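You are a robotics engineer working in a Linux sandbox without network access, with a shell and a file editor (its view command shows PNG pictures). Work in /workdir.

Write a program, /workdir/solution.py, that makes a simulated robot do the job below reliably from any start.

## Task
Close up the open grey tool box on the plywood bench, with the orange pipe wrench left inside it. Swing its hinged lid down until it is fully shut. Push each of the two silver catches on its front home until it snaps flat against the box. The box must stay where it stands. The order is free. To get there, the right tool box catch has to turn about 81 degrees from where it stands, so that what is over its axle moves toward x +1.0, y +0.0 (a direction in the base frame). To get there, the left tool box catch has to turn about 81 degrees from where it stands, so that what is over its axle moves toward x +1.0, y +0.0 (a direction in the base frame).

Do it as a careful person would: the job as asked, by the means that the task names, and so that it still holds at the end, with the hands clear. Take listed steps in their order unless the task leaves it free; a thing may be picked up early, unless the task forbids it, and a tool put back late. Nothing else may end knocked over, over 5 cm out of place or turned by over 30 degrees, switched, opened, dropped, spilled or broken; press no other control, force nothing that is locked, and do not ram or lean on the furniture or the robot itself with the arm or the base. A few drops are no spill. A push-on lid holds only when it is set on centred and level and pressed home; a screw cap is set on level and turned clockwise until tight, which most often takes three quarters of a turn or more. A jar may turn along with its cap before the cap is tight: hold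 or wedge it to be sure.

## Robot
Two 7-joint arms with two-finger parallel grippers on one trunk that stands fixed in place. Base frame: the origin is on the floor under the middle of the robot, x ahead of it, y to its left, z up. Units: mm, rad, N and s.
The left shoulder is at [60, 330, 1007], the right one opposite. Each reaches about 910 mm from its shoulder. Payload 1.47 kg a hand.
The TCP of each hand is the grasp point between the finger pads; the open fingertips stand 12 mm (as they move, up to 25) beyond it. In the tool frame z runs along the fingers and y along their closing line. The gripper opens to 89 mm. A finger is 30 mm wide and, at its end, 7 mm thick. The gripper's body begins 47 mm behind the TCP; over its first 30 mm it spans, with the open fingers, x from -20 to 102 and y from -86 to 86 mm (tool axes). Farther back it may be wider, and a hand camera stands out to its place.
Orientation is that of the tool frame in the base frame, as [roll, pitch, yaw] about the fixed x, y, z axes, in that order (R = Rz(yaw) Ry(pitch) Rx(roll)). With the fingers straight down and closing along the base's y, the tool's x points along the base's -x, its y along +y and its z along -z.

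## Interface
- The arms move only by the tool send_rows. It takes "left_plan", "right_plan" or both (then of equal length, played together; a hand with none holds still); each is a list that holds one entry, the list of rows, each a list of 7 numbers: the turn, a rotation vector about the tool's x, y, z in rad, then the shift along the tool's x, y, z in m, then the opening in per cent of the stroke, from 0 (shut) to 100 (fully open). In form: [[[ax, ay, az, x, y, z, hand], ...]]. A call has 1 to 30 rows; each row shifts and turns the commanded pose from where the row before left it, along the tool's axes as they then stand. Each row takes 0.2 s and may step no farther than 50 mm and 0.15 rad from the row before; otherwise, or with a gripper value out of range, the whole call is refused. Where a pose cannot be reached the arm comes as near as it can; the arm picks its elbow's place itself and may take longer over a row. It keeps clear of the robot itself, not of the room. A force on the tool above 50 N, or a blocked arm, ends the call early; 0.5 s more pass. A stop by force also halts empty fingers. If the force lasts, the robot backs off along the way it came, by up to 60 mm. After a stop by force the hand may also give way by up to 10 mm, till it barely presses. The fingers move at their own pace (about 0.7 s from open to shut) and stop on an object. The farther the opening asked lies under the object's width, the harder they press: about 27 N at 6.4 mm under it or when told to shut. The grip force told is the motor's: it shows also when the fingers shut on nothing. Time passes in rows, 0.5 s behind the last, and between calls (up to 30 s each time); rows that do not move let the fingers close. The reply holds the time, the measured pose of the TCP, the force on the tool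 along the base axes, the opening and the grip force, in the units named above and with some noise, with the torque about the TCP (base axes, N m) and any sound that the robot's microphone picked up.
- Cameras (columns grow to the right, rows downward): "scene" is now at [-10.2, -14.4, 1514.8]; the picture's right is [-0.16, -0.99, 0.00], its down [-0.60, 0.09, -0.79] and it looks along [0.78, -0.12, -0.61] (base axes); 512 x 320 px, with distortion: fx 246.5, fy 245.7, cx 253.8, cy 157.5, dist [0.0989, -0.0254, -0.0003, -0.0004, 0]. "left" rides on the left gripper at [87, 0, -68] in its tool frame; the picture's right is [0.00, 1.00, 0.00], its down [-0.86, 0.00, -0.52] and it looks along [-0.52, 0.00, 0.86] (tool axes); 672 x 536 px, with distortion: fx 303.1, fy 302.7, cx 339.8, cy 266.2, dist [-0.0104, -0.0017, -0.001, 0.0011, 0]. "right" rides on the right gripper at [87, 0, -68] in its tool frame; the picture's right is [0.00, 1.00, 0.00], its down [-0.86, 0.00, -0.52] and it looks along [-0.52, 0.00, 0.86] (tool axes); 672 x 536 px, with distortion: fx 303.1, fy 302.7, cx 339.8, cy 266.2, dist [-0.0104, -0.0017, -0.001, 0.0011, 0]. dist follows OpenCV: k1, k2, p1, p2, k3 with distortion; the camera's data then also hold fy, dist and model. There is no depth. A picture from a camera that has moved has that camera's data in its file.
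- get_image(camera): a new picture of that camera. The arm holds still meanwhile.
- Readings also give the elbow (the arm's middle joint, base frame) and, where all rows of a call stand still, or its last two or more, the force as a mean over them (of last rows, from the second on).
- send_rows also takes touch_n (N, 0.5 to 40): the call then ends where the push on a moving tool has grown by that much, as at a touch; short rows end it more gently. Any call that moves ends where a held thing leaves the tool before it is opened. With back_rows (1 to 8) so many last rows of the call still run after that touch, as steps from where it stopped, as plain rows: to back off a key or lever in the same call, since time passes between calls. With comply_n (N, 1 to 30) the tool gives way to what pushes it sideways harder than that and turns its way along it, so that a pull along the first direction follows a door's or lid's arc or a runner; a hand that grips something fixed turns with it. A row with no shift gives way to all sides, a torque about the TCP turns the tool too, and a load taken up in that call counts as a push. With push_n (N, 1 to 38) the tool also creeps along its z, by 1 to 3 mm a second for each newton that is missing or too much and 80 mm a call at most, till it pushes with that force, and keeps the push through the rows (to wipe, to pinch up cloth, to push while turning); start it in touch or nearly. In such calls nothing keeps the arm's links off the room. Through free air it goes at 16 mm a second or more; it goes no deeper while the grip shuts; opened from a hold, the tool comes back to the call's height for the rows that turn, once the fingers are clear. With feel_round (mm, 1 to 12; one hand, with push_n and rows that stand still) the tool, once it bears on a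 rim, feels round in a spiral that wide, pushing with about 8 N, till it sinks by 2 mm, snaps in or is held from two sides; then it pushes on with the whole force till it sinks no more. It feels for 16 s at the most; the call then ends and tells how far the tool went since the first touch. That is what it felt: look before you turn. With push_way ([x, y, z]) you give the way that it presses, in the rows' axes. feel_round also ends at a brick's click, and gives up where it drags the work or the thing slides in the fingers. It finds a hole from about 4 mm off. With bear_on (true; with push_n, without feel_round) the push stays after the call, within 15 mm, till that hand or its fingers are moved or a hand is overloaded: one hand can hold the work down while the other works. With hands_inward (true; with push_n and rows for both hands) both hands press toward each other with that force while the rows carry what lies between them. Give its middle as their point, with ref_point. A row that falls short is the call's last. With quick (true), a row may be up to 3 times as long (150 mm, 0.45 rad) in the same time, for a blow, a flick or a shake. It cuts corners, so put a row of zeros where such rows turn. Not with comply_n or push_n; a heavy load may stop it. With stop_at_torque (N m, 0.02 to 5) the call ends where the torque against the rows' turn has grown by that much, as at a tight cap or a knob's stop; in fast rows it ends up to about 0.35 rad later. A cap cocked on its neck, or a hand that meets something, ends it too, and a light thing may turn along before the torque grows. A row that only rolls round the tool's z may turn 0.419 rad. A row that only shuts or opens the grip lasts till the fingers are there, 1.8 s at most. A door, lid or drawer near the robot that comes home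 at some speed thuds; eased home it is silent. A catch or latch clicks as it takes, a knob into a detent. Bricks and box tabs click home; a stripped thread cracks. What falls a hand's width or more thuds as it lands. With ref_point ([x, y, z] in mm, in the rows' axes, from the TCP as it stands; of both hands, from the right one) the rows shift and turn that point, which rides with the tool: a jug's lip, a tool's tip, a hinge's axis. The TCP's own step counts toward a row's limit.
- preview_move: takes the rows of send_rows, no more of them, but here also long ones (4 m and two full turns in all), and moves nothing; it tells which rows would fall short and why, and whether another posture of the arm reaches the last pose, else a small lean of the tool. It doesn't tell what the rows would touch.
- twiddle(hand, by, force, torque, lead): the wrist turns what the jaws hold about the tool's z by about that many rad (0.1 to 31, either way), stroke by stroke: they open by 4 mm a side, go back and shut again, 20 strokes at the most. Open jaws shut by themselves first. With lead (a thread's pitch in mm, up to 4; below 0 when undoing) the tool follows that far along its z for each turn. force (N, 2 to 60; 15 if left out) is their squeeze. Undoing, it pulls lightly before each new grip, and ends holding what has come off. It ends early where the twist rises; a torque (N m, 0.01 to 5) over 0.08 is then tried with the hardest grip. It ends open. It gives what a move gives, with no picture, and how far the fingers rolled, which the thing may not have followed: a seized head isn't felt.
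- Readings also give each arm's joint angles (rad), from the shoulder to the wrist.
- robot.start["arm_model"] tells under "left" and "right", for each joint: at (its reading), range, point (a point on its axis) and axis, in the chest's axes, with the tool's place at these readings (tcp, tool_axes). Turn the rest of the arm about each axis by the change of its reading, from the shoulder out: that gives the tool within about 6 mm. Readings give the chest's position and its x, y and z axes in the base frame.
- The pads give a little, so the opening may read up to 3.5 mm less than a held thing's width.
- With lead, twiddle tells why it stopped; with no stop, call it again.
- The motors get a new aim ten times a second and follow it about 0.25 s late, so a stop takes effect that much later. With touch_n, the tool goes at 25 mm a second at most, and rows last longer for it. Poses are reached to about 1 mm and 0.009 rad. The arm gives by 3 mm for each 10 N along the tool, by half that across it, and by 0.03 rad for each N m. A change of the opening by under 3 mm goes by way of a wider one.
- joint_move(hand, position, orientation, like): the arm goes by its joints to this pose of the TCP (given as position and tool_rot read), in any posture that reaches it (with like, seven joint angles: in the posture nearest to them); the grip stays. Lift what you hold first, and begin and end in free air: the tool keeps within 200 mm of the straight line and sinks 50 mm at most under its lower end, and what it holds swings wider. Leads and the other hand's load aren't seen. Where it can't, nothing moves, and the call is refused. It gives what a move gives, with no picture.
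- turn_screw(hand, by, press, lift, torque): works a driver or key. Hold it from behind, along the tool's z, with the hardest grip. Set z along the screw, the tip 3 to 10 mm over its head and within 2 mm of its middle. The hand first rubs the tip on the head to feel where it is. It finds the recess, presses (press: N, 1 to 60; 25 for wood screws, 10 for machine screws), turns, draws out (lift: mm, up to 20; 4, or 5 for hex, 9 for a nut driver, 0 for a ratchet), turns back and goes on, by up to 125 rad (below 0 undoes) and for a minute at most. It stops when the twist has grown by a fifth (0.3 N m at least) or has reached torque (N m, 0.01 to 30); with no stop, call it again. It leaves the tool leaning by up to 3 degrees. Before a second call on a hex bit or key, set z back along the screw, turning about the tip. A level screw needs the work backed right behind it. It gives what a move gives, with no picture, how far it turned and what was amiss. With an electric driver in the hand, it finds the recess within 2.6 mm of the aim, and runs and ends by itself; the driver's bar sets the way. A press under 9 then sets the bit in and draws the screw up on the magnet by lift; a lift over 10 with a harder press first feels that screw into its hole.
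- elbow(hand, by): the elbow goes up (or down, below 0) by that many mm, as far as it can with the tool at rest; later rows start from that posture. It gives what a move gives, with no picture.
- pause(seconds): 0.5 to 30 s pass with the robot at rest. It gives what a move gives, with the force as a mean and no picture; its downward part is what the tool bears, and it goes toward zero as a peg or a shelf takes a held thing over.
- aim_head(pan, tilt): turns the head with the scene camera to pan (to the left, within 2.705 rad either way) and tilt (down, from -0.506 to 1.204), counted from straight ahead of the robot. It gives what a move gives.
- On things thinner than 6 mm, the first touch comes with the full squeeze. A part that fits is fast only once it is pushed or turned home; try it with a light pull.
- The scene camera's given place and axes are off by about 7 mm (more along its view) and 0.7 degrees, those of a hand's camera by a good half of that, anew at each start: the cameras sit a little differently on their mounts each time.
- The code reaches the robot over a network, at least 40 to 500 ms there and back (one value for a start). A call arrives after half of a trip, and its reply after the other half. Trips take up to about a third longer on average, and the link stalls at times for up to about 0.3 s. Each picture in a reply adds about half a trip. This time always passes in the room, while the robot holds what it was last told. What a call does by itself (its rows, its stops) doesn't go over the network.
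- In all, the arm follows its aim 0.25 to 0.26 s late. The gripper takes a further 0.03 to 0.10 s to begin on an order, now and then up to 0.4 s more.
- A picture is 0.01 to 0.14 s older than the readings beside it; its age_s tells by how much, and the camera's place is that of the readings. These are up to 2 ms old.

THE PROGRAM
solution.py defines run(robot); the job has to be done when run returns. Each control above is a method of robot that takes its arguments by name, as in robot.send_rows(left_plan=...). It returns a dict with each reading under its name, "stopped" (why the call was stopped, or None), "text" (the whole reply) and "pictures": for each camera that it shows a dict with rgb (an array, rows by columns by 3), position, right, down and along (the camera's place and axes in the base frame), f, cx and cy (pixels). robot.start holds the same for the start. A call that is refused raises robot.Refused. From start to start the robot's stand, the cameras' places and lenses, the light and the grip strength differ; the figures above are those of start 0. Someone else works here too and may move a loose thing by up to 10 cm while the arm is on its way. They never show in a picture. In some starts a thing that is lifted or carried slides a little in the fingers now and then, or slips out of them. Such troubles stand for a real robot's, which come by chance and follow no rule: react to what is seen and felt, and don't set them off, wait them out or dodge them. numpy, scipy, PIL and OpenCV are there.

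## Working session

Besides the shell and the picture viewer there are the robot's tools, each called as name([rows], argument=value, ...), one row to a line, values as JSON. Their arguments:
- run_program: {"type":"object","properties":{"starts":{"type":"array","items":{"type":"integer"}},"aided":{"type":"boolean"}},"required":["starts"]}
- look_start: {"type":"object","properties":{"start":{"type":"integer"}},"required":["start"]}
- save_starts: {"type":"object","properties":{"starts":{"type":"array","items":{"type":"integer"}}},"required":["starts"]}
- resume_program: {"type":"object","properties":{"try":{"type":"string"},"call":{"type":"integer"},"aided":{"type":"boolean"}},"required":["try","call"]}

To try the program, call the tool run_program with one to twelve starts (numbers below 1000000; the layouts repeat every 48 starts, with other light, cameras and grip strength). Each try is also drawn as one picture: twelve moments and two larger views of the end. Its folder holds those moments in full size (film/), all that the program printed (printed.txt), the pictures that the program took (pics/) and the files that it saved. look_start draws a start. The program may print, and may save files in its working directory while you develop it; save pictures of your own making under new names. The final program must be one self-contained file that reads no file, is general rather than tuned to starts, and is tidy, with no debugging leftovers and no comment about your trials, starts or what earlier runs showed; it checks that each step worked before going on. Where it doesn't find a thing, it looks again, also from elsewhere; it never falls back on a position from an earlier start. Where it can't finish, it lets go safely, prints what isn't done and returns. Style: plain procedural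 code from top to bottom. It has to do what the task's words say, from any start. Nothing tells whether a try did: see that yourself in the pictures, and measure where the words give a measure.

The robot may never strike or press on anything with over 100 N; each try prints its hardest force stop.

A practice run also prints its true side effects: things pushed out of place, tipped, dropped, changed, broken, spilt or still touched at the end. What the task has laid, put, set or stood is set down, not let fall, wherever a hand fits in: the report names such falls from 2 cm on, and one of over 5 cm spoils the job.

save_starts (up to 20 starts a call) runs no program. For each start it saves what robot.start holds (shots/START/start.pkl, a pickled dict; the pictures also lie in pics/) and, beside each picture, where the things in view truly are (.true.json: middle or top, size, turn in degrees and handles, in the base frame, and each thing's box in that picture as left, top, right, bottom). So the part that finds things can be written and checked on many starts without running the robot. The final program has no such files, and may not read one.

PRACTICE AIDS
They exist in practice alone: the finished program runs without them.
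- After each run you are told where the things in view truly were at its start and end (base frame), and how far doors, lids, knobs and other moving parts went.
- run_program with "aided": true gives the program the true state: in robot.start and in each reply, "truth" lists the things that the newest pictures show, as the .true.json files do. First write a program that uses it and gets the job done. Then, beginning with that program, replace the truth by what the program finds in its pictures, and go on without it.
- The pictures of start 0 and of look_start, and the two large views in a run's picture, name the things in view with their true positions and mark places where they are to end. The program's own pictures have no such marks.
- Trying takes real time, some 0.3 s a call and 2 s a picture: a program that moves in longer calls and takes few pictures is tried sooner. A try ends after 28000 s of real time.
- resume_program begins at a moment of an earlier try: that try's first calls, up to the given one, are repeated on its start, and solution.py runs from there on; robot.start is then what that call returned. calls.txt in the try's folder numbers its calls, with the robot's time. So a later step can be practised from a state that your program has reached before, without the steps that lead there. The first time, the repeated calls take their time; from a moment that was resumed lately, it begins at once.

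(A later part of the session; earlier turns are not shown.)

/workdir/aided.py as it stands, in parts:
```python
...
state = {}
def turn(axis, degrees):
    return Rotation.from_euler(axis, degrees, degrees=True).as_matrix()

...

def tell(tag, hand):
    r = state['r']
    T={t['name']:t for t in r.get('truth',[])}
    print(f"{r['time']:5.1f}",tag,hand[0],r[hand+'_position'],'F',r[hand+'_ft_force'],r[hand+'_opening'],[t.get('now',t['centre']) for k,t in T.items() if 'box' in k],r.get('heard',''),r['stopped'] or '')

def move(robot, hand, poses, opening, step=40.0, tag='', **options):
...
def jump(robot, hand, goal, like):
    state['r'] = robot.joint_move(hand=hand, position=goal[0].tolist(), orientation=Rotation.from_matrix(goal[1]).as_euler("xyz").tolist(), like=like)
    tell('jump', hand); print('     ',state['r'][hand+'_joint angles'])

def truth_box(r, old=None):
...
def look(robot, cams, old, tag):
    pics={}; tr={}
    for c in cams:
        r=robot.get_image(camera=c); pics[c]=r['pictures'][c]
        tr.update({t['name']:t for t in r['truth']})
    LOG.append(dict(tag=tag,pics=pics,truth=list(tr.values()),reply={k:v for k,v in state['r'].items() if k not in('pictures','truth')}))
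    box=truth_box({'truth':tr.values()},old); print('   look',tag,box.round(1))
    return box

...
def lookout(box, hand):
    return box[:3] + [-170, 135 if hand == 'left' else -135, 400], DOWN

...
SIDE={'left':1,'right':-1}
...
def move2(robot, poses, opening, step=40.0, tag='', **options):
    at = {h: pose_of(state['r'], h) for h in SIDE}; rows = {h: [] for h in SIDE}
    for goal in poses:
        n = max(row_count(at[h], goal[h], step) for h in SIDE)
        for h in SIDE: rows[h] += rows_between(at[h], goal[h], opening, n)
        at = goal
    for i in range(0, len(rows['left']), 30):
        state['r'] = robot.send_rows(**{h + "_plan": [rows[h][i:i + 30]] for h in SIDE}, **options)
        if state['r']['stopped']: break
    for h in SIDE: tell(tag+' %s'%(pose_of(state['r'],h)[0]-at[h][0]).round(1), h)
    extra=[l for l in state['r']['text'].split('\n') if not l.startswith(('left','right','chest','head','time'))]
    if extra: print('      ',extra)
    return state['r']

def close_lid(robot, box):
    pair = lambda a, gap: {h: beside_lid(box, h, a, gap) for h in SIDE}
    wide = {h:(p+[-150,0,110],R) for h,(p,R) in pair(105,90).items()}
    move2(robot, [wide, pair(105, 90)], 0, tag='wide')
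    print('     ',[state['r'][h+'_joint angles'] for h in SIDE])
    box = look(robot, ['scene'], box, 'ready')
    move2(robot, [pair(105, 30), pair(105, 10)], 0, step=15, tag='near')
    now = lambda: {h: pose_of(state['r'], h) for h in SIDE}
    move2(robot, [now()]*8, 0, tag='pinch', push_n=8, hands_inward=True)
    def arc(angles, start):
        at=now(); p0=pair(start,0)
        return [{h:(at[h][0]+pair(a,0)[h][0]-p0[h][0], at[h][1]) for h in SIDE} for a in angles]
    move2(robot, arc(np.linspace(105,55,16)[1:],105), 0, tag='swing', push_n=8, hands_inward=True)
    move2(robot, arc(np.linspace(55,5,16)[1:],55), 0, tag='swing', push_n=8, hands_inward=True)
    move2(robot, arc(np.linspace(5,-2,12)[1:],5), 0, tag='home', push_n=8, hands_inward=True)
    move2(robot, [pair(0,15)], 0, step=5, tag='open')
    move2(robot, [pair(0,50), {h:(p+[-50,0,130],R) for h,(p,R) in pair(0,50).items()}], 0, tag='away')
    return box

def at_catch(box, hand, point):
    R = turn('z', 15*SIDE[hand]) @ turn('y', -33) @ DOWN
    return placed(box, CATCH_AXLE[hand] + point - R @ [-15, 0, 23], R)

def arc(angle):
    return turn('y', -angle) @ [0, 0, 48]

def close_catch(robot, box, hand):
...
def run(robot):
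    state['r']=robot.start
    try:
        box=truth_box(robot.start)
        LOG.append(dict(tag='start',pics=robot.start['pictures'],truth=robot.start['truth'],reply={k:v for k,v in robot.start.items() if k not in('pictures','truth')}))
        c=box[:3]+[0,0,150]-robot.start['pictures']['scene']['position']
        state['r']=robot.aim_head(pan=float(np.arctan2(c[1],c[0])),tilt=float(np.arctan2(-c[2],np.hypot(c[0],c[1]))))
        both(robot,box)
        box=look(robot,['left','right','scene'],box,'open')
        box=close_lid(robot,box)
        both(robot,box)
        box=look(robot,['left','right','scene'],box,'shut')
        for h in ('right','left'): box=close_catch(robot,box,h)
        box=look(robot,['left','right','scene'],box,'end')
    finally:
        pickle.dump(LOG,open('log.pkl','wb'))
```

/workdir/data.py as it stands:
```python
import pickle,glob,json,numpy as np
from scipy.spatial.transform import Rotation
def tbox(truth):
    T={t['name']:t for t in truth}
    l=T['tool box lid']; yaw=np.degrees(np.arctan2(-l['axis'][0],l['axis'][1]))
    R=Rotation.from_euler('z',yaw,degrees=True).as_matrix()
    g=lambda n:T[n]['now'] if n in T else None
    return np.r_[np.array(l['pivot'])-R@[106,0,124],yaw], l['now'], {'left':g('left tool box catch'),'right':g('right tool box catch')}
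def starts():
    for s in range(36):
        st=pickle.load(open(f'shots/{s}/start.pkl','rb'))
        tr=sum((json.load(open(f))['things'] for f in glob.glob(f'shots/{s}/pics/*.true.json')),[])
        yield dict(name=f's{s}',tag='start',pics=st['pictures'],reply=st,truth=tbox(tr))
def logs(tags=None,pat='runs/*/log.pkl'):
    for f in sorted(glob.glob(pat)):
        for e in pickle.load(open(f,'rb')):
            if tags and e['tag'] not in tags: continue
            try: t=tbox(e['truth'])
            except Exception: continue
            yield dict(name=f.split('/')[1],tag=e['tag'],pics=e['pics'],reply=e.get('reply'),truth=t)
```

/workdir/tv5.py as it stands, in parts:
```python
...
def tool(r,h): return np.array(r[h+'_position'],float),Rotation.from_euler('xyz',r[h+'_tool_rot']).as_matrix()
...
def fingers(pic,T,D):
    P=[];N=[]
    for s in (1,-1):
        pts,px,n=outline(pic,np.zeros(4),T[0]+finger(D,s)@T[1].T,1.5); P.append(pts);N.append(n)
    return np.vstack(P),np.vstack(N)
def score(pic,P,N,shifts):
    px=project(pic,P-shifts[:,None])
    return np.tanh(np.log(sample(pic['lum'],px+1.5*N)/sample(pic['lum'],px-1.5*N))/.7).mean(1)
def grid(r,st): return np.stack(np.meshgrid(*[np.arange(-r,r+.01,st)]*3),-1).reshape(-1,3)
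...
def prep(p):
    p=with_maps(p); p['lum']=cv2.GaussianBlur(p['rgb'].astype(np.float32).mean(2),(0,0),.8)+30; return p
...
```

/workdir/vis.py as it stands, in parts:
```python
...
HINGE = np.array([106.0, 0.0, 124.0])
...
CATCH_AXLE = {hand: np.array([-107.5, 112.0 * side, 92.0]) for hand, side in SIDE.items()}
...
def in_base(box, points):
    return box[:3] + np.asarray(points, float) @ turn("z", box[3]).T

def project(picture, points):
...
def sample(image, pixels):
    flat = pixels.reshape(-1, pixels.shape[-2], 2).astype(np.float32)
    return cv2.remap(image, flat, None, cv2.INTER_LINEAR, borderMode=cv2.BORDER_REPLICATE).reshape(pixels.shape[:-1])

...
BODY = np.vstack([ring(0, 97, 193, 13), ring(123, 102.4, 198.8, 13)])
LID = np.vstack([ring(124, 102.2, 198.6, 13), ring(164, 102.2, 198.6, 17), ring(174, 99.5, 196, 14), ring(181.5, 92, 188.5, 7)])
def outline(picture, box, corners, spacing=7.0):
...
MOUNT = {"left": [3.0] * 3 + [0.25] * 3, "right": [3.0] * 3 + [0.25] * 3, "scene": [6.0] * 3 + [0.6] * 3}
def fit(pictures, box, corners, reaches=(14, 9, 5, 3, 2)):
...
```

```bash
cd /workdir && python - <<'EOF'
s=open('aided.py').read()
s=s.replace("def tell(tag, hand):\n","def tell(tag, hand):\n    return\n").replace("; print('   look',tag,box.round(1))","").replace("    print('     ',[state['r'][h+'_joint angles'] for h in SIDE])\n","").replace("    print('     ',state['r'][hand+'_joint angles'])\n","").replace("    if extra: print('      ',extra)\n","")
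s=s.replace("        for h in ('right','left'): box=close_catch(robot,box,h)\n","""        for stops in ({'right':55,'left':42},{'right':34,'left':28},{'right':24,'left':22}):
            for h,a in stops.items():
                move(robot,h,[at_catch(box,h,[-90,0,130]),at_catch(box,h,[-90,0,40]),at_catch(box,h,[-85,0,-20])],0,step=25)
                move(robot,h,[at_catch(box,h,arc(b)) for b in (115,95,80,65,50,38,30) if b>a]+[at_catch(box,h,arc(a))],0,step=8)
                p=arc(a)
                move(robot,h,[at_catch(box,h,p+turn('y',-a)@[-25,0,0]),at_catch(box,h,[-95,0,40]),at_catch(box,h,[-90,0,150]),lookout(box,h)],[0,0,0,100],step=25)
            box=look(robot,['left','right'],box,'part')
        for h in ('right','left'): box=close_catch(robot,box,h)
""")
open('solution.py','w').write(s)
EOF
```

```text
(no output)
```

run_program(starts=[30,5,11,22,19,8], aided=true)

```text
start 30: the program ran to its end; ended at 138 s after 63 calls; force stops 0; side effects: none; picture: runs/012_start30/film.png
truly, at the start (base frame, mm): tool box lid middle [824.0, 60.0, 979.0], turned to 105.0 degrees (shut 0.0, open 105.0); right tool box catch middle [513.0, -52.0, 858.0], turned to 72.7 degrees (shut 0.0, open 110.0); left tool box catch middle [513.0, 172.0, 858.0], turned to 72.7 degrees (shut 0.0, open 110.0)
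truly, at the end (base frame, mm): tool box lid middle [647.0, 60.0, 926.0], turned to -0.0 degrees (shut 0.0, open 105.0); right tool box catch middle [539.0, -52.0, 882.0], turned to 0.1 degrees (shut 0.0, open 110.0); left tool box catch middle [539.0, 172.0, 882.0], turned to 0.1 degrees (shut 0.0, open 110.0); tool box middle [650.0, 60.0, 821.0], turned -90.0 degrees
truly, parts that move: tool box lid turns from 0 (shut) to 105 (open) degrees: 105 at the start, -0 to 105 on the way, -0 at the end; right tool box catch turns from 0 (shut) to 110 (open) degrees: 72.7 at the start, 0.1 to 73 on the way, 0.1 at the end; left tool box catch turns from 0 (shut) to 110 (open) degrees: 72.7 at the start, 0.1 to 73 on the way, 0.1 at the end; red supply valve lever turns from 0 (shut) to 90 (open) degrees: 0 at the start, 0 to 0 on the way, 0 at the end; ratchet square drive turns from 0 (shut) to 360 (open) degrees: -0 at the start, -0 to -0 on the way, -0 at the end; blue bleed cock turns from 0 (shut) to 90 (open) degrees: 0 at the start, 0 to 0 on the way, 0 at the end; pipe repair clamp sprung half turns from 0 (shut) to 60 (open) degrees: 16.4 at the start, 16.4 to 16.4 on the way, 16.4 at the end

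start 5: the program ran to its end; ended at 134 s after 64 calls; force stops 0; side effects: none; picture: runs/012_start5/film.png
truly, at the start (base frame, mm): tool box lid middle [824.0, 60.0, 979.0], turned to 105.0 degrees (shut 0.0, open 105.0); right tool box catch middle [513.0, -52.0, 858.0], turned to 72.7 degrees (shut 0.0, open 110.0); left tool box catch middle [513.0, 172.0, 858.0], turned to 72.7 degrees (shut 0.0, open 110.0)
truly, at the end (base frame, mm): tool box lid middle [647.0, 60.0, 926.0], turned to -0.0 degrees (shut 0.0, open 105.0); right tool box catch middle [539.0, -52.0, 882.0], turned to 0.1 degrees (shut 0.0, open 110.0); left tool box catch middle [539.0, 172.0, 882.0], turned to 0.1 degrees (shut 0.0, open 110.0); tool box middle [650.0, 60.0, 821.0], turned -90.0 degrees
truly, parts that move: tool box lid turns from 0 (shut) to 105 (open) degrees: 105 at the start, -0 to 105 on the way, -0 at the end; right tool box catch turns from 0 (shut) to 110 (open) degrees: 72.7 at the start, 0.1 to 73 on the way, 0.1 at the end; left tool box catch turns from 0 (shut) to 110 (open) degrees: 72.7 at the start, 0.1 to 73 on the way, 0.1 at the end; red supply valve lever turns from 0 (shut) to 90 (open) degrees: 0 at the start, 0 to 0 on the way, 0 at the end; ratchet square drive turns from 0 (shut) to 360 (open) degrees: -0 at the start, -0 to -0 on the way, -0 at the end; blue bleed cock turns from 0 (shut) to 90 (open) degrees: 0 at the start, 0 to 0 on the way, 0 at the end; pipe repair clamp sprung half turns from 0 (shut) to 60 (open) degrees: 16.4 at the start, 16.4 to 16.4 on the way, 16.4 at the end

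start 11: the program ran to its end; ended at 171 s after 68 calls; force stops 0; side effects: none; picture: runs/012_start11/film.png
truly, at the start (base frame, mm): tool box lid middle [774.0, 60.0, 979.0], turned to 105.0 degrees (shut 0.0, open 105.0); right tool box catch middle [463.0, -52.0, 858.0], turned to 72.7 degrees (shut 0.0, open 110.0); left tool box catch middle [463.0, 172.0, 858.0], turned to 72.7 degrees (shut 0.0, open 110.0)
truly, at the end (base frame, mm): tool box lid middle [597.0, 60.0, 926.0], turned to -0.0 degrees (shut 0.0, open 105.0); right tool box catch middle [489.0, -52.0, 882.0], turned to 0.1 degrees (shut 0.0, open 110.0); left tool box catch middle [489.0, 172.0, 882.0], turned to 0.0 degrees (shut 0.0, open 110.0); tool box middle [600.0, 60.0, 821.0], turned -90.0 degrees
truly, parts that move: tool box lid turns from 0 (shut) to 105 (open) degrees: 105 at the start, -0 to 105 on the way, -0 at the end; right tool box catch turns from 0 (shut) to 110 (open) degrees: 72.7 at the start, 0.1 to 73 on the way, 0.1 at the end; left tool box catch turns from 0 (shut) to 110 (open) degrees: 72.7 at the start, 0 to 73.1 on the way, 0 at the end; red supply valve lever turns from 0 (shut) to 90 (open) degrees: 0 at the start, 0 to 0 on the way, 0 at the end; ratchet square drive turns from 0 (shut) to 360 (open) degrees: -0 at the start, -0 to -0 on the way, -0 at the end; blue bleed cock turns from 0 (shut) to 90 (open) degrees: 0 at the start, 0 to 0 on the way, 0 at the end; pipe repair clamp sprung half turns from 0 (shut) to 60 (open) degrees: 16.4 at the start, 16.4 to 16.4 on the way, 16.4 at the end

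start 22: the program ran to its end; ended at 148 s after 63 calls; force stops 0; side effects: none; picture: runs/012_start22/film.png
truly, at the start (base frame, mm): tool box lid middle [824.0, 10.0, 979.0], turned to 105.0 degrees (shut 0.0, open 105.0); right tool box catch middle [513.0, -102.0, 858.0], turned to 72.7 degrees (shut 0.0, open 110.0); left tool box catch middle [513.0, 122.0, 858.0], turned to 72.7 degrees (shut 0.0, open 110.0)
truly, at the end (base frame, mm): tool box lid middle [647.0, 10.0, 926.0], turned to -0.0 degrees (shut 0.0, open 105.0); right tool box catch middle [539.0, -102.0, 882.0], turned to 0.1 degrees (shut 0.0, open 110.0); left tool box catch middle [539.0, 122.0, 882.0], turned to 0.1 degrees (shut 0.0, open 110.0); tool box middle [650.0, 10.0, 821.0], turned -90.0 degrees
truly, parts that move: tool box lid turns from 0 (shut) to 105 (open) degrees: 105 at the start, -0 to 105 on the way, -0 at the end; right tool box catch turns from 0 (shut) to 110 (open) degrees: 72.7 at the start, 0.1 to 73 on the way, 0.1 at the end; left tool box catch turns from 0 (shut) to 110 (open) degrees: 72.7 at the start, 0.1 to 73.1 on the way, 0.1 at the end; red supply valve lever turns from 0 (shut) to 90 (open) degrees: 0 at the start, 0 to 0 on the way, 0 at the end; ratchet square drive turns from 0 (shut) to 360 (open) degrees: -0 at the start, -0 to -0 on the way, -0 at the end; blue bleed cock turns from 0 (shut) to 90 (open) degrees: 0 at the start, 0 to 0 on the way, 0 at the end; pipe repair clamp sprung half turns from 0 (shut) to 60 (open) degrees: 16.4 at the start, 16.4 to 16.4 on the way, 16.4 at the end

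start 19: the program ran to its end; ended at 140 s after 63 calls; force stops 0; side effects: none; picture: runs/012_start19/film.png
truly, at the start (base frame, mm): tool box lid middle [724.0, 10.0, 979.0], turned to 105.0 degrees (shut 0.0, open 105.0); right tool box catch middle [413.0, -102.0, 858.0], turned to 72.7 degrees (shut 0.0, open 110.0); left tool box catch middle [413.0, 122.0, 858.0], turned to 72.7 degrees (shut 0.0, open 110.0)
truly, at the end (base frame, mm): tool box lid middle [547.0, 10.0, 926.0], turned to -0.0 degrees (shut 0.0, open 105.0); right tool box catch middle [440.0, -102.0, 882.0], turned to 0.1 degrees (shut 0.0, open 110.0); left tool box catch middle [440.0, 122.0, 882.0], turned to 0.1 degrees (shut 0.0, open 110.0); tool box middle [550.0, 10.0, 821.0], turned -90.0 degrees
truly, parts that move: tool box lid turns from 0 (shut) to 105 (open) degrees: 105 at the start, -0 to 105 on the way, -0 at the end; right tool box catch turns from 0 (shut) to 110 (open) degrees: 72.7 at the start, 0.1 to 73 on the way, 0.1 at the end; left tool box catch turns from 0 (shut) to 110 (open) degrees: 72.7 at the start, 0.1 to 73.1 on the way, 0.1 at the end; red supply valve lever turns from 0 (shut) to 90 (open) degrees: 0 at the start, 0 to 0 on the way, 0 at the end; ratchet square drive turns from 0 (shut) to 360 (open) degrees: -0 at the start, -0 to -0 on the way, -0 at the end; blue bleed cock turns from 0 (shut) to 90 (open) degrees: 0 at the start, 0 to 0 on the way, 0 at the end; pipe repair clamp sprung half turns from 0 (shut) to 60 (open) degrees: 16.4 at the start, 16.4 to 16.4 on the way, 16.4 at the end

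start 8: the program ran to its end; ended at 133 s after 63 calls; force stops 0; side effects: none; picture: runs/012_start8/film.png
truly, at the start (base frame, mm): tool box lid middle [774.0, 10.0, 979.0], turned to 105.0 degrees (shut 0.0, open 105.0); right tool box catch middle [463.0, -102.0, 858.0], turned to 72.7 degrees (shut 0.0, open 110.0); left tool box catch middle [463.0, 122.0, 858.0], turned to 72.7 degrees (shut 0.0, open 110.0)
truly, at the end (base frame, mm): tool box lid middle [597.0, 10.0, 926.0], turned to -0.0 degrees (shut 0.0, open 105.0); right tool box catch middle [489.0, -102.0, 882.0], turned to 0.1 degrees (shut 0.0, open 110.0); left tool box catch middle [489.0, 122.0, 882.0], turned to 0.1 degrees (shut 0.0, open 110.0); tool box middle [600.0, 10.0, 821.0], turned -90.0 degrees
truly, parts that move: tool box lid turns from 0 (shut) to 105 (open) degrees: 105 at the start, -0 to 105 on the way, -0 at the end; right tool box catch turns from 0 (shut) to 110 (open) degrees: 72.7 at the start, 0.1 to 73 on the way, 0.1 at the end; left tool box catch turns from 0 (shut) to 110 (open) degrees: 72.7 at the start, 0.1 to 73 on the way, 0.1 at the end; red supply valve lever turns from 0 (shut) to 90 (open) degrees: 0 at the start, 0 to 0 on the way, 0 at the end; ratchet square drive turns from 0 (shut) to 360 (open) degrees: -0 at the start, -0 to -0 on the way, -0 at the end; blue bleed cock turns from 0 (shut) to 90 (open) degrees: 0 at the start, 0 to 0 on the way, 0 at the end; pipe repair clamp sprung half turns from 0 (shut) to 60 (open) degrees: 16.4 at the start, 16.4 to 16.4 on the way, 16.4 at the end
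```

```bash
cd /workdir && cat > tv7.py <<'EOF'
from tv5 import *
import vis
vis.MOUNT['left']=vis.MOUNT['right']=[1.]*3+[.25]*3
def calib2(pic,T,D):
    P,N=fingers(pic,T,D); best=np.zeros(3)
    for r,st in ((14,1.4),(2,.5),(.5,.25)):
        g=best+grid(r,st); sc=score(pic,P,N,g); best=g[sc.argmax()]
    return best,sc.max()
D=np.array([15,44.4,51.2,10.5,1.4]); out=[]
for e in logs(['open','shut','part','end']):
    if not(e['reply'] and 'left_position' in e['reply']): continue
    b,la,ca=e['truth']; pics={}
    for c in SIDE:
        p=prep(e['pics'][c]); s,q=calib2(p,tool(e['reply'],c),D); p['position']=p['position']+s; pics[c]=p
    est,views,q,found=fit(pics,b+0.,BODY if la>50 else np.vstack([BODY,LID]))
    out.append(dict(name=e['name'],tag=e['tag'],box=est,views=views,truth=e['truth']))
pickle.dump(out,open('fitted.pkl','wb'))
E=np.array([o['box']-o['truth'][0] for o in out]); print(len(E),E.mean(0).round(1),E.std(0).round(1),abs(E).max(0).round(1))
print([tuple(o['truth'][2].values()) for o in out if o['tag']=='part'])
EOF
python tv7.py; cat > tv8.py <<'EOF'
from vis import *
import pickle
F=pickle.load(open('fitted.pkl','rb'))
rows=[]
for name,h,cam in (('012_start30','left','left'),('012_start30','left','right'),('012_start5','right','right'),('012_start5','right','left'),('012_start19','left','left'),('012_start19','left','right')):
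    ims=[]
    for o in F:
        if o['name']!=name or o['tag']=='open': continue
        v=o['views'][cam]; a=o['truth'][2][h]
        c=project(v,in_base(o['box'],CATCH_AXLE[h]+[-20,0,30])[None])[0].astype(int)-[40,36]
        im=cv2.resize(v['rgb'][c[1]:c[1]+66,c[0]:c[0]+80,::-1],None,fx=5,fy=5,interpolation=cv2.INTER_CUBIC)
        C=CATCH_AXLE[h]+np.array([[-2,-15,0],[-2,15,0],[-2,15,64],[-2,-15,64]])@turn('y',-a).T
        for p in (project(v,in_base(o['box'],C))-c+.5)*5: cv2.circle(im,tuple(p.astype(int)),3,(0,0,255),-1)
        cv2.putText(im,'%.0f'%a,(5,25),0,.8,(0,0,255),2); ims.append(im)
    rows.append(np.hstack(ims))
cv2.imwrite('m.png',np.vstack(rows))
EOF
python tv8.py
```

```text
60 [ 0.7  0.3 -0.1 -0. ] [0.9 0.5 0.7 0.1] [2.9 2.2 2.  0.3]
[(25.3, 38.9), (14.4, 17.2), (0.1, 13.7), (25.7, 33.5), (15.4, 20.8), (10.9, 10.7), (25.8, 35.5), (13.9, 19.6), (11.5, 11.1), (25.0, 35.3), (15.0, 18.8), (10.1, 11.6), (26.5, 35.8), (16.4, 20.4), (10.1, 11.7), (25.1, 35.7), (13.4, 19.4), (10.0, 11.2)]
```

View /workdir/m.png

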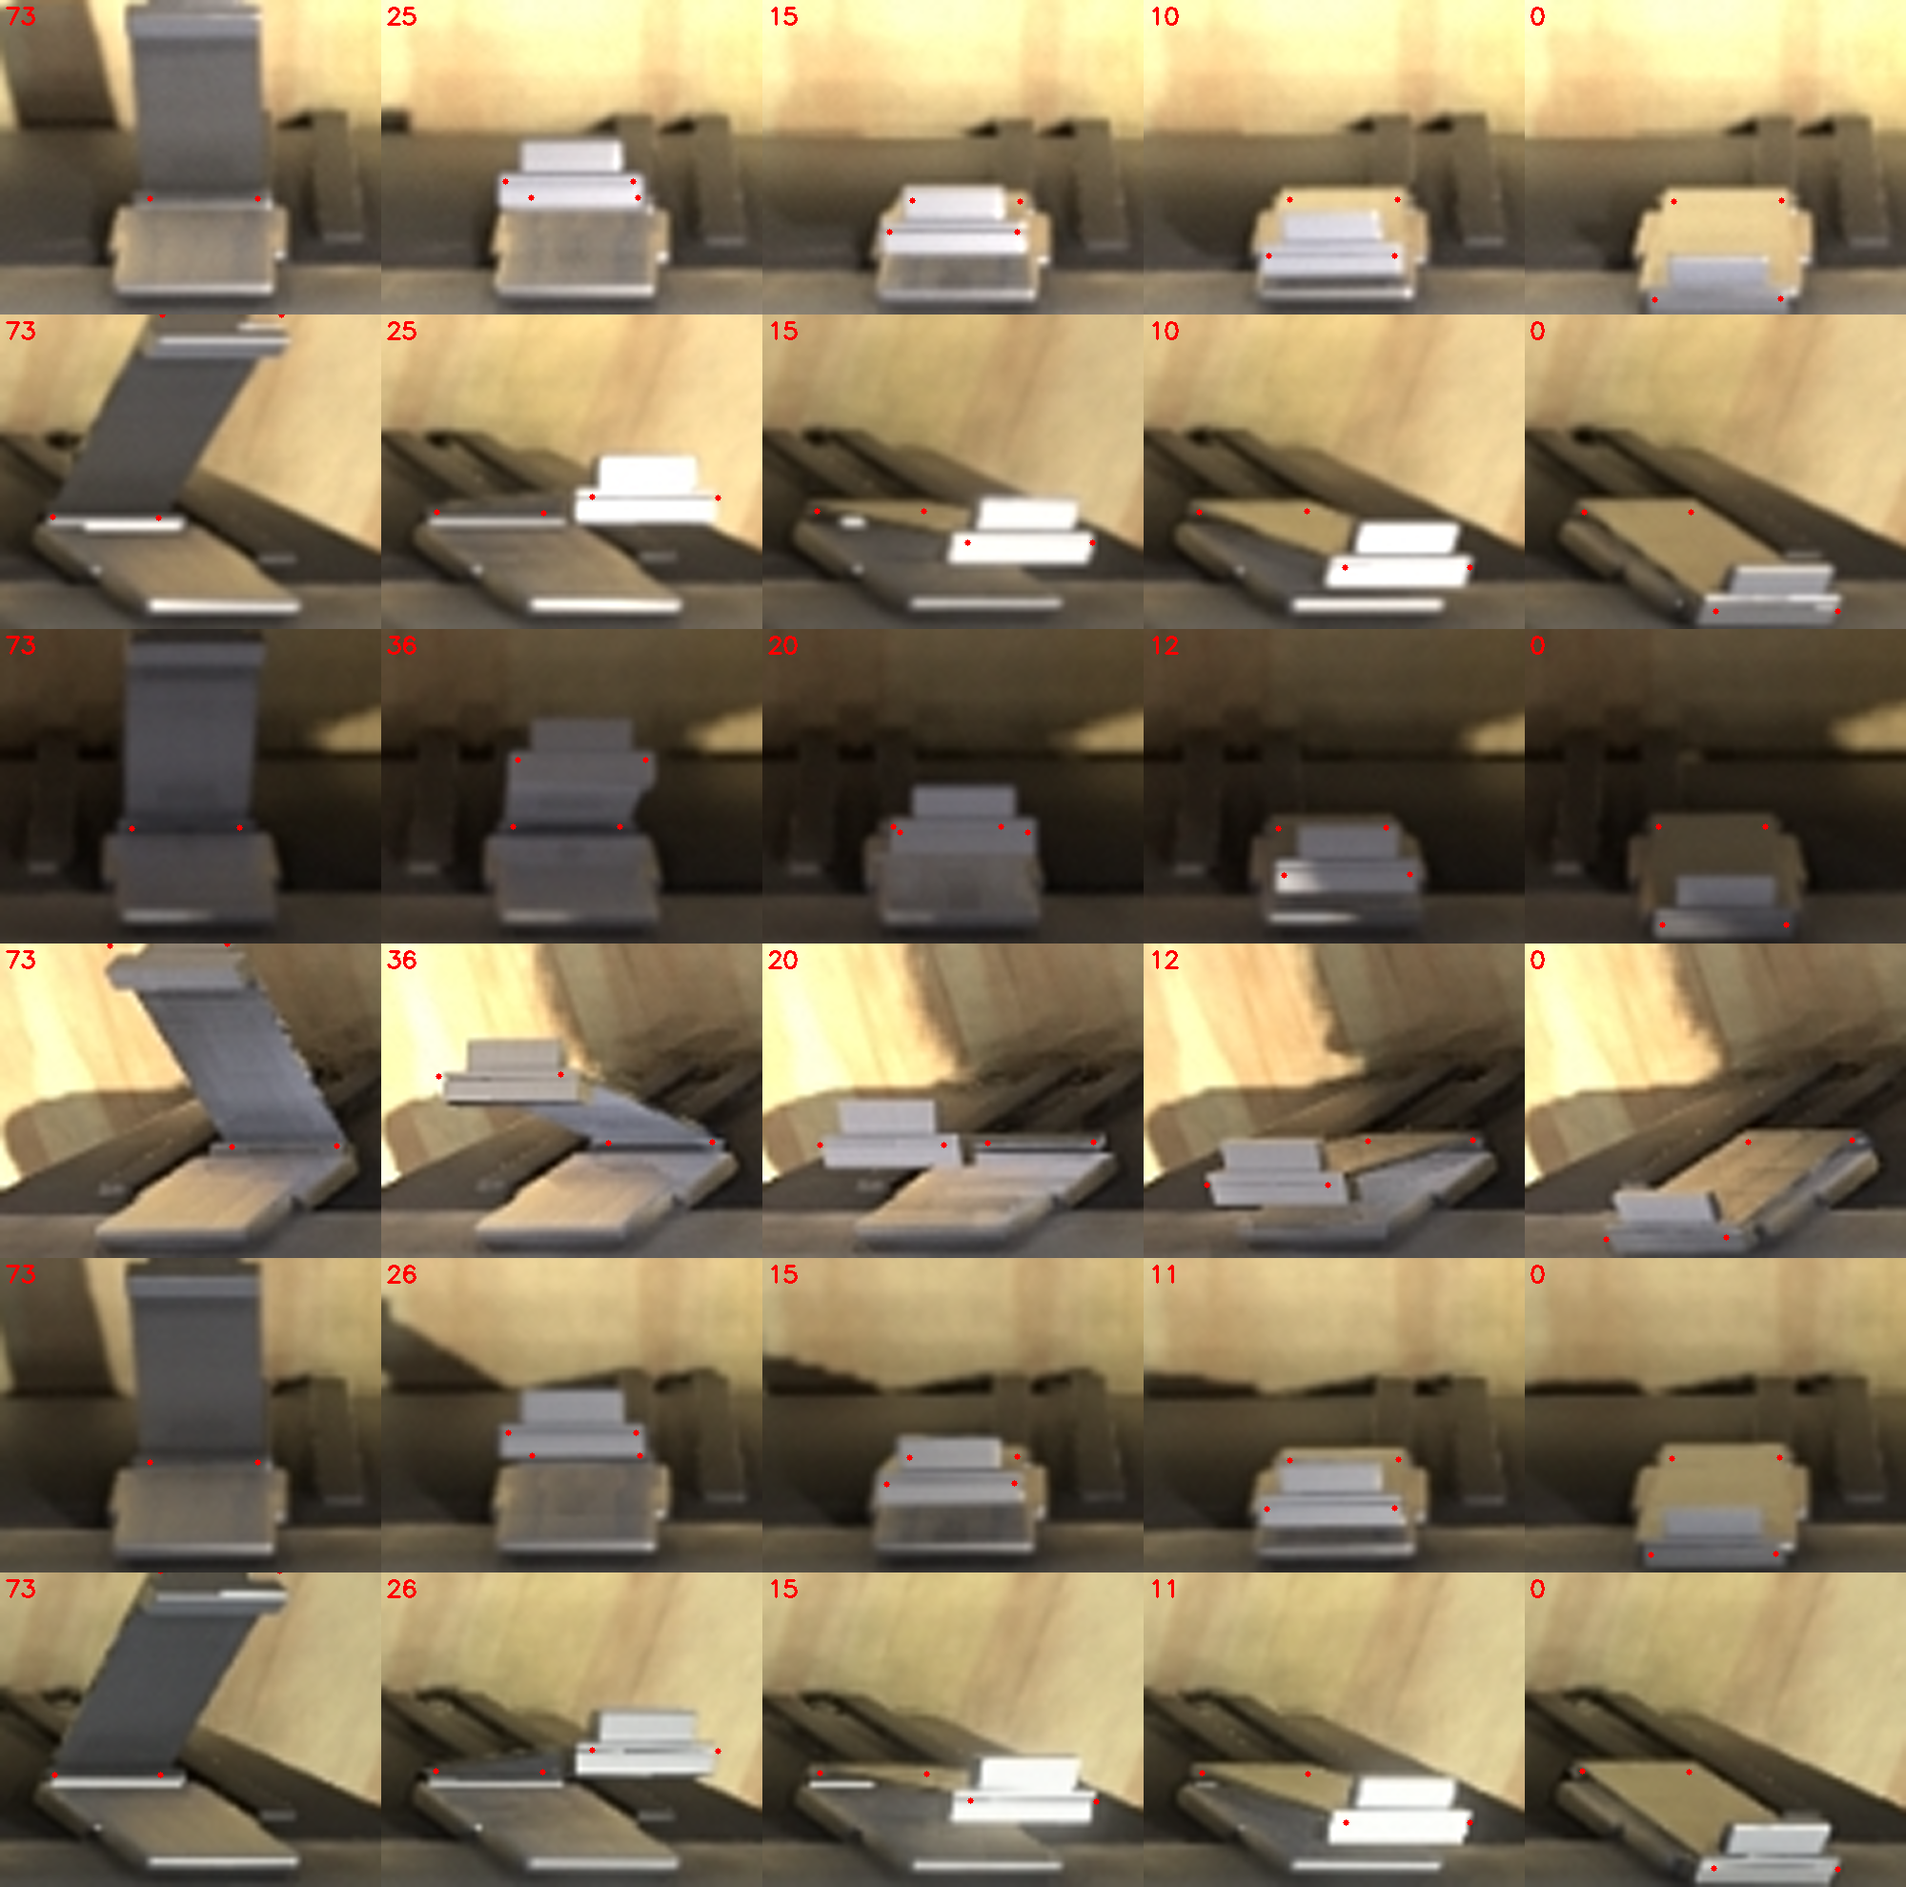

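```bash
cd /workdir && cat > tv9.py <<'EOF'
from vis import *
import pickle
F=pickle.load(open('fitted.pkl','rb'))
for o in F:
    for v in o['views'].values():
        r,g,b=cv2.split(cv2.GaussianBlur(v['rgb'].astype(np.float32),(0,0),.7))
        v['blue']=np.log((2*b+20)/(r+g+20)); v['b']=np.log(b+10)
A=np.arange(-2,111,1.)
def scan(o,h,key,zt=60,xi=(-5,-8),xo=(-13,-15)):
    ins=np.array([[x,y,zt] for x in xi for y in (-8,-4,0,4,8)],float)
    out=np.array([[x,y,zt] for x in xo for y in (-8,-4,0,4,8)]+[[x,y,zt] for x in xi for y in (-16,16)],float)
    sc=0
    for v in o['views'].values():
        f=lambda P: sample(key(v),project(v,in_base(o['box'],CATCH_AXLE[h]+np.array([P@turn('y',-a).T for a in A])))).mean(1)
        sc=sc+f(ins)-f(out)
    return sc
for nm,key in (('blue',lambda v:v['blue']),('mix',lambda v:v['blue']+.15*v['b'])):
    R=[]
    for o in F:
        if o['tag']=='open': continue
        for h in SIDE:
            t=o['truth'][2][h]; sc=scan(o,h,key); a=A[sc.argmax()]; far=sc[abs(A-t)>7].max()
            R.append((t,a-t,sc.max(),sc[abs(A-t)<=7].max()-far))
    R=np.array(R); print(nm)
    for lo,hi in((-1,1),(5,13),(13,22),(22,45),(60,90)):
        X=R[(R[:,0]>lo)&(R[:,0]<=hi)]; print(lo,hi,len(X),'err',X[:,1].min().round(1),X[:,1].max().round(1),'score',X[:,2].min().round(2),X[:,2].mean().round(2),'margin',X[:,3].min().round(2),X[:,3].mean().round(2))
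# lid scan
def lid_at(a): return HINGE+(LID-HINGE)@turn('y',a).T
LA=np.arange(-4,118,1.)
for mode in ('abs','signed'):
  res=[]
  for o in F:
    if o['tag']=='part': continue
    sc=[]
    for a in LA:
        s=[]
        for v in o['views'].values():
            _,px,n=outline(v,o['box'],lid_at(a))
            r=np.log(sample(v['wood'],(px+1.5*n)[None])/sample(v['wood'],(px-1.5*n)[None]))[0]
            s.append(np.tanh((abs(r) if mode=='abs' else r)/.4).mean())
        sc.append(np.mean(s))
    sc=np.array(sc); t=o['truth'][1]; res.append((t,LA[sc.argmax()],sc.max(),sc[abs(LA-t)>6].max()))
  res=np.array(res)
  for X in (res[res[:,0]>50],res[res[:,0]<50]): print(mode,X[:,1],X[:,2].min().round(2),X[:,2].max().round(2),(X[:,2]-X[:,3]).min().round(2))
EOF
python tv9.py
```

```text
blue
-1 1 29 err 0.9 2.0 score 0.53 0.62 margin 0.4 0.52
5 13 10 err 1.4 2.9 score 0.53 0.69 margin 0.38 0.52
13 22 13 err 1.6 3.3 score 0.5 0.67 margin 0.27 0.42
22 45 12 err 1.3 2.7 score 0.56 0.66 margin 0.32 0.45
60 90 28 err -13.0 2.0 score 0.27 0.35 margin -0.05 0.04
mix
-1 1 29 err 0.9 2.9 score 0.73 0.81 margin 0.53 0.66
5 13 10 err 1.8 2.9 score 0.75 0.94 margin 0.56 0.73
13 22 13 err 1.6 3.3 score 0.75 0.93 margin 0.44 0.62
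22 45 12 err 1.3 2.7 score 0.64 0.79 margin 0.36 0.56
60 90 28 err -13.0 2.0 score 0.28 0.38 margin -0.1 -0.01
abs [117. 106. 107. 117. 106. 108. 117. 105. 105. 106. 109. 114. 110. 106.] 0.42 0.61 0.0
abs [ 0.  0.  0. -1. -1. -1.  0.  0. -1. -1.  0.  0. -1. -1.  0. -1. -1. -1.
  0.  0.  0.  0.  0.  0.  0.  0.  0. -1.] 0.62 0.76 0.41
signed [117. 117. 107. 117. 109. 108. 117. 108. 107. 104. 109. 109. 106. 108.] 0.36 0.53 0.0
signed [-1.  2.  1.  0.  2.  2.  0. -1.  2.  2.  1.  1.  2.  1.  1.  1.  0.  0.
  2.  2.  0.  0.  1.  1.  2.  2.  2. -1.] 0.37 0.49 0.26
```

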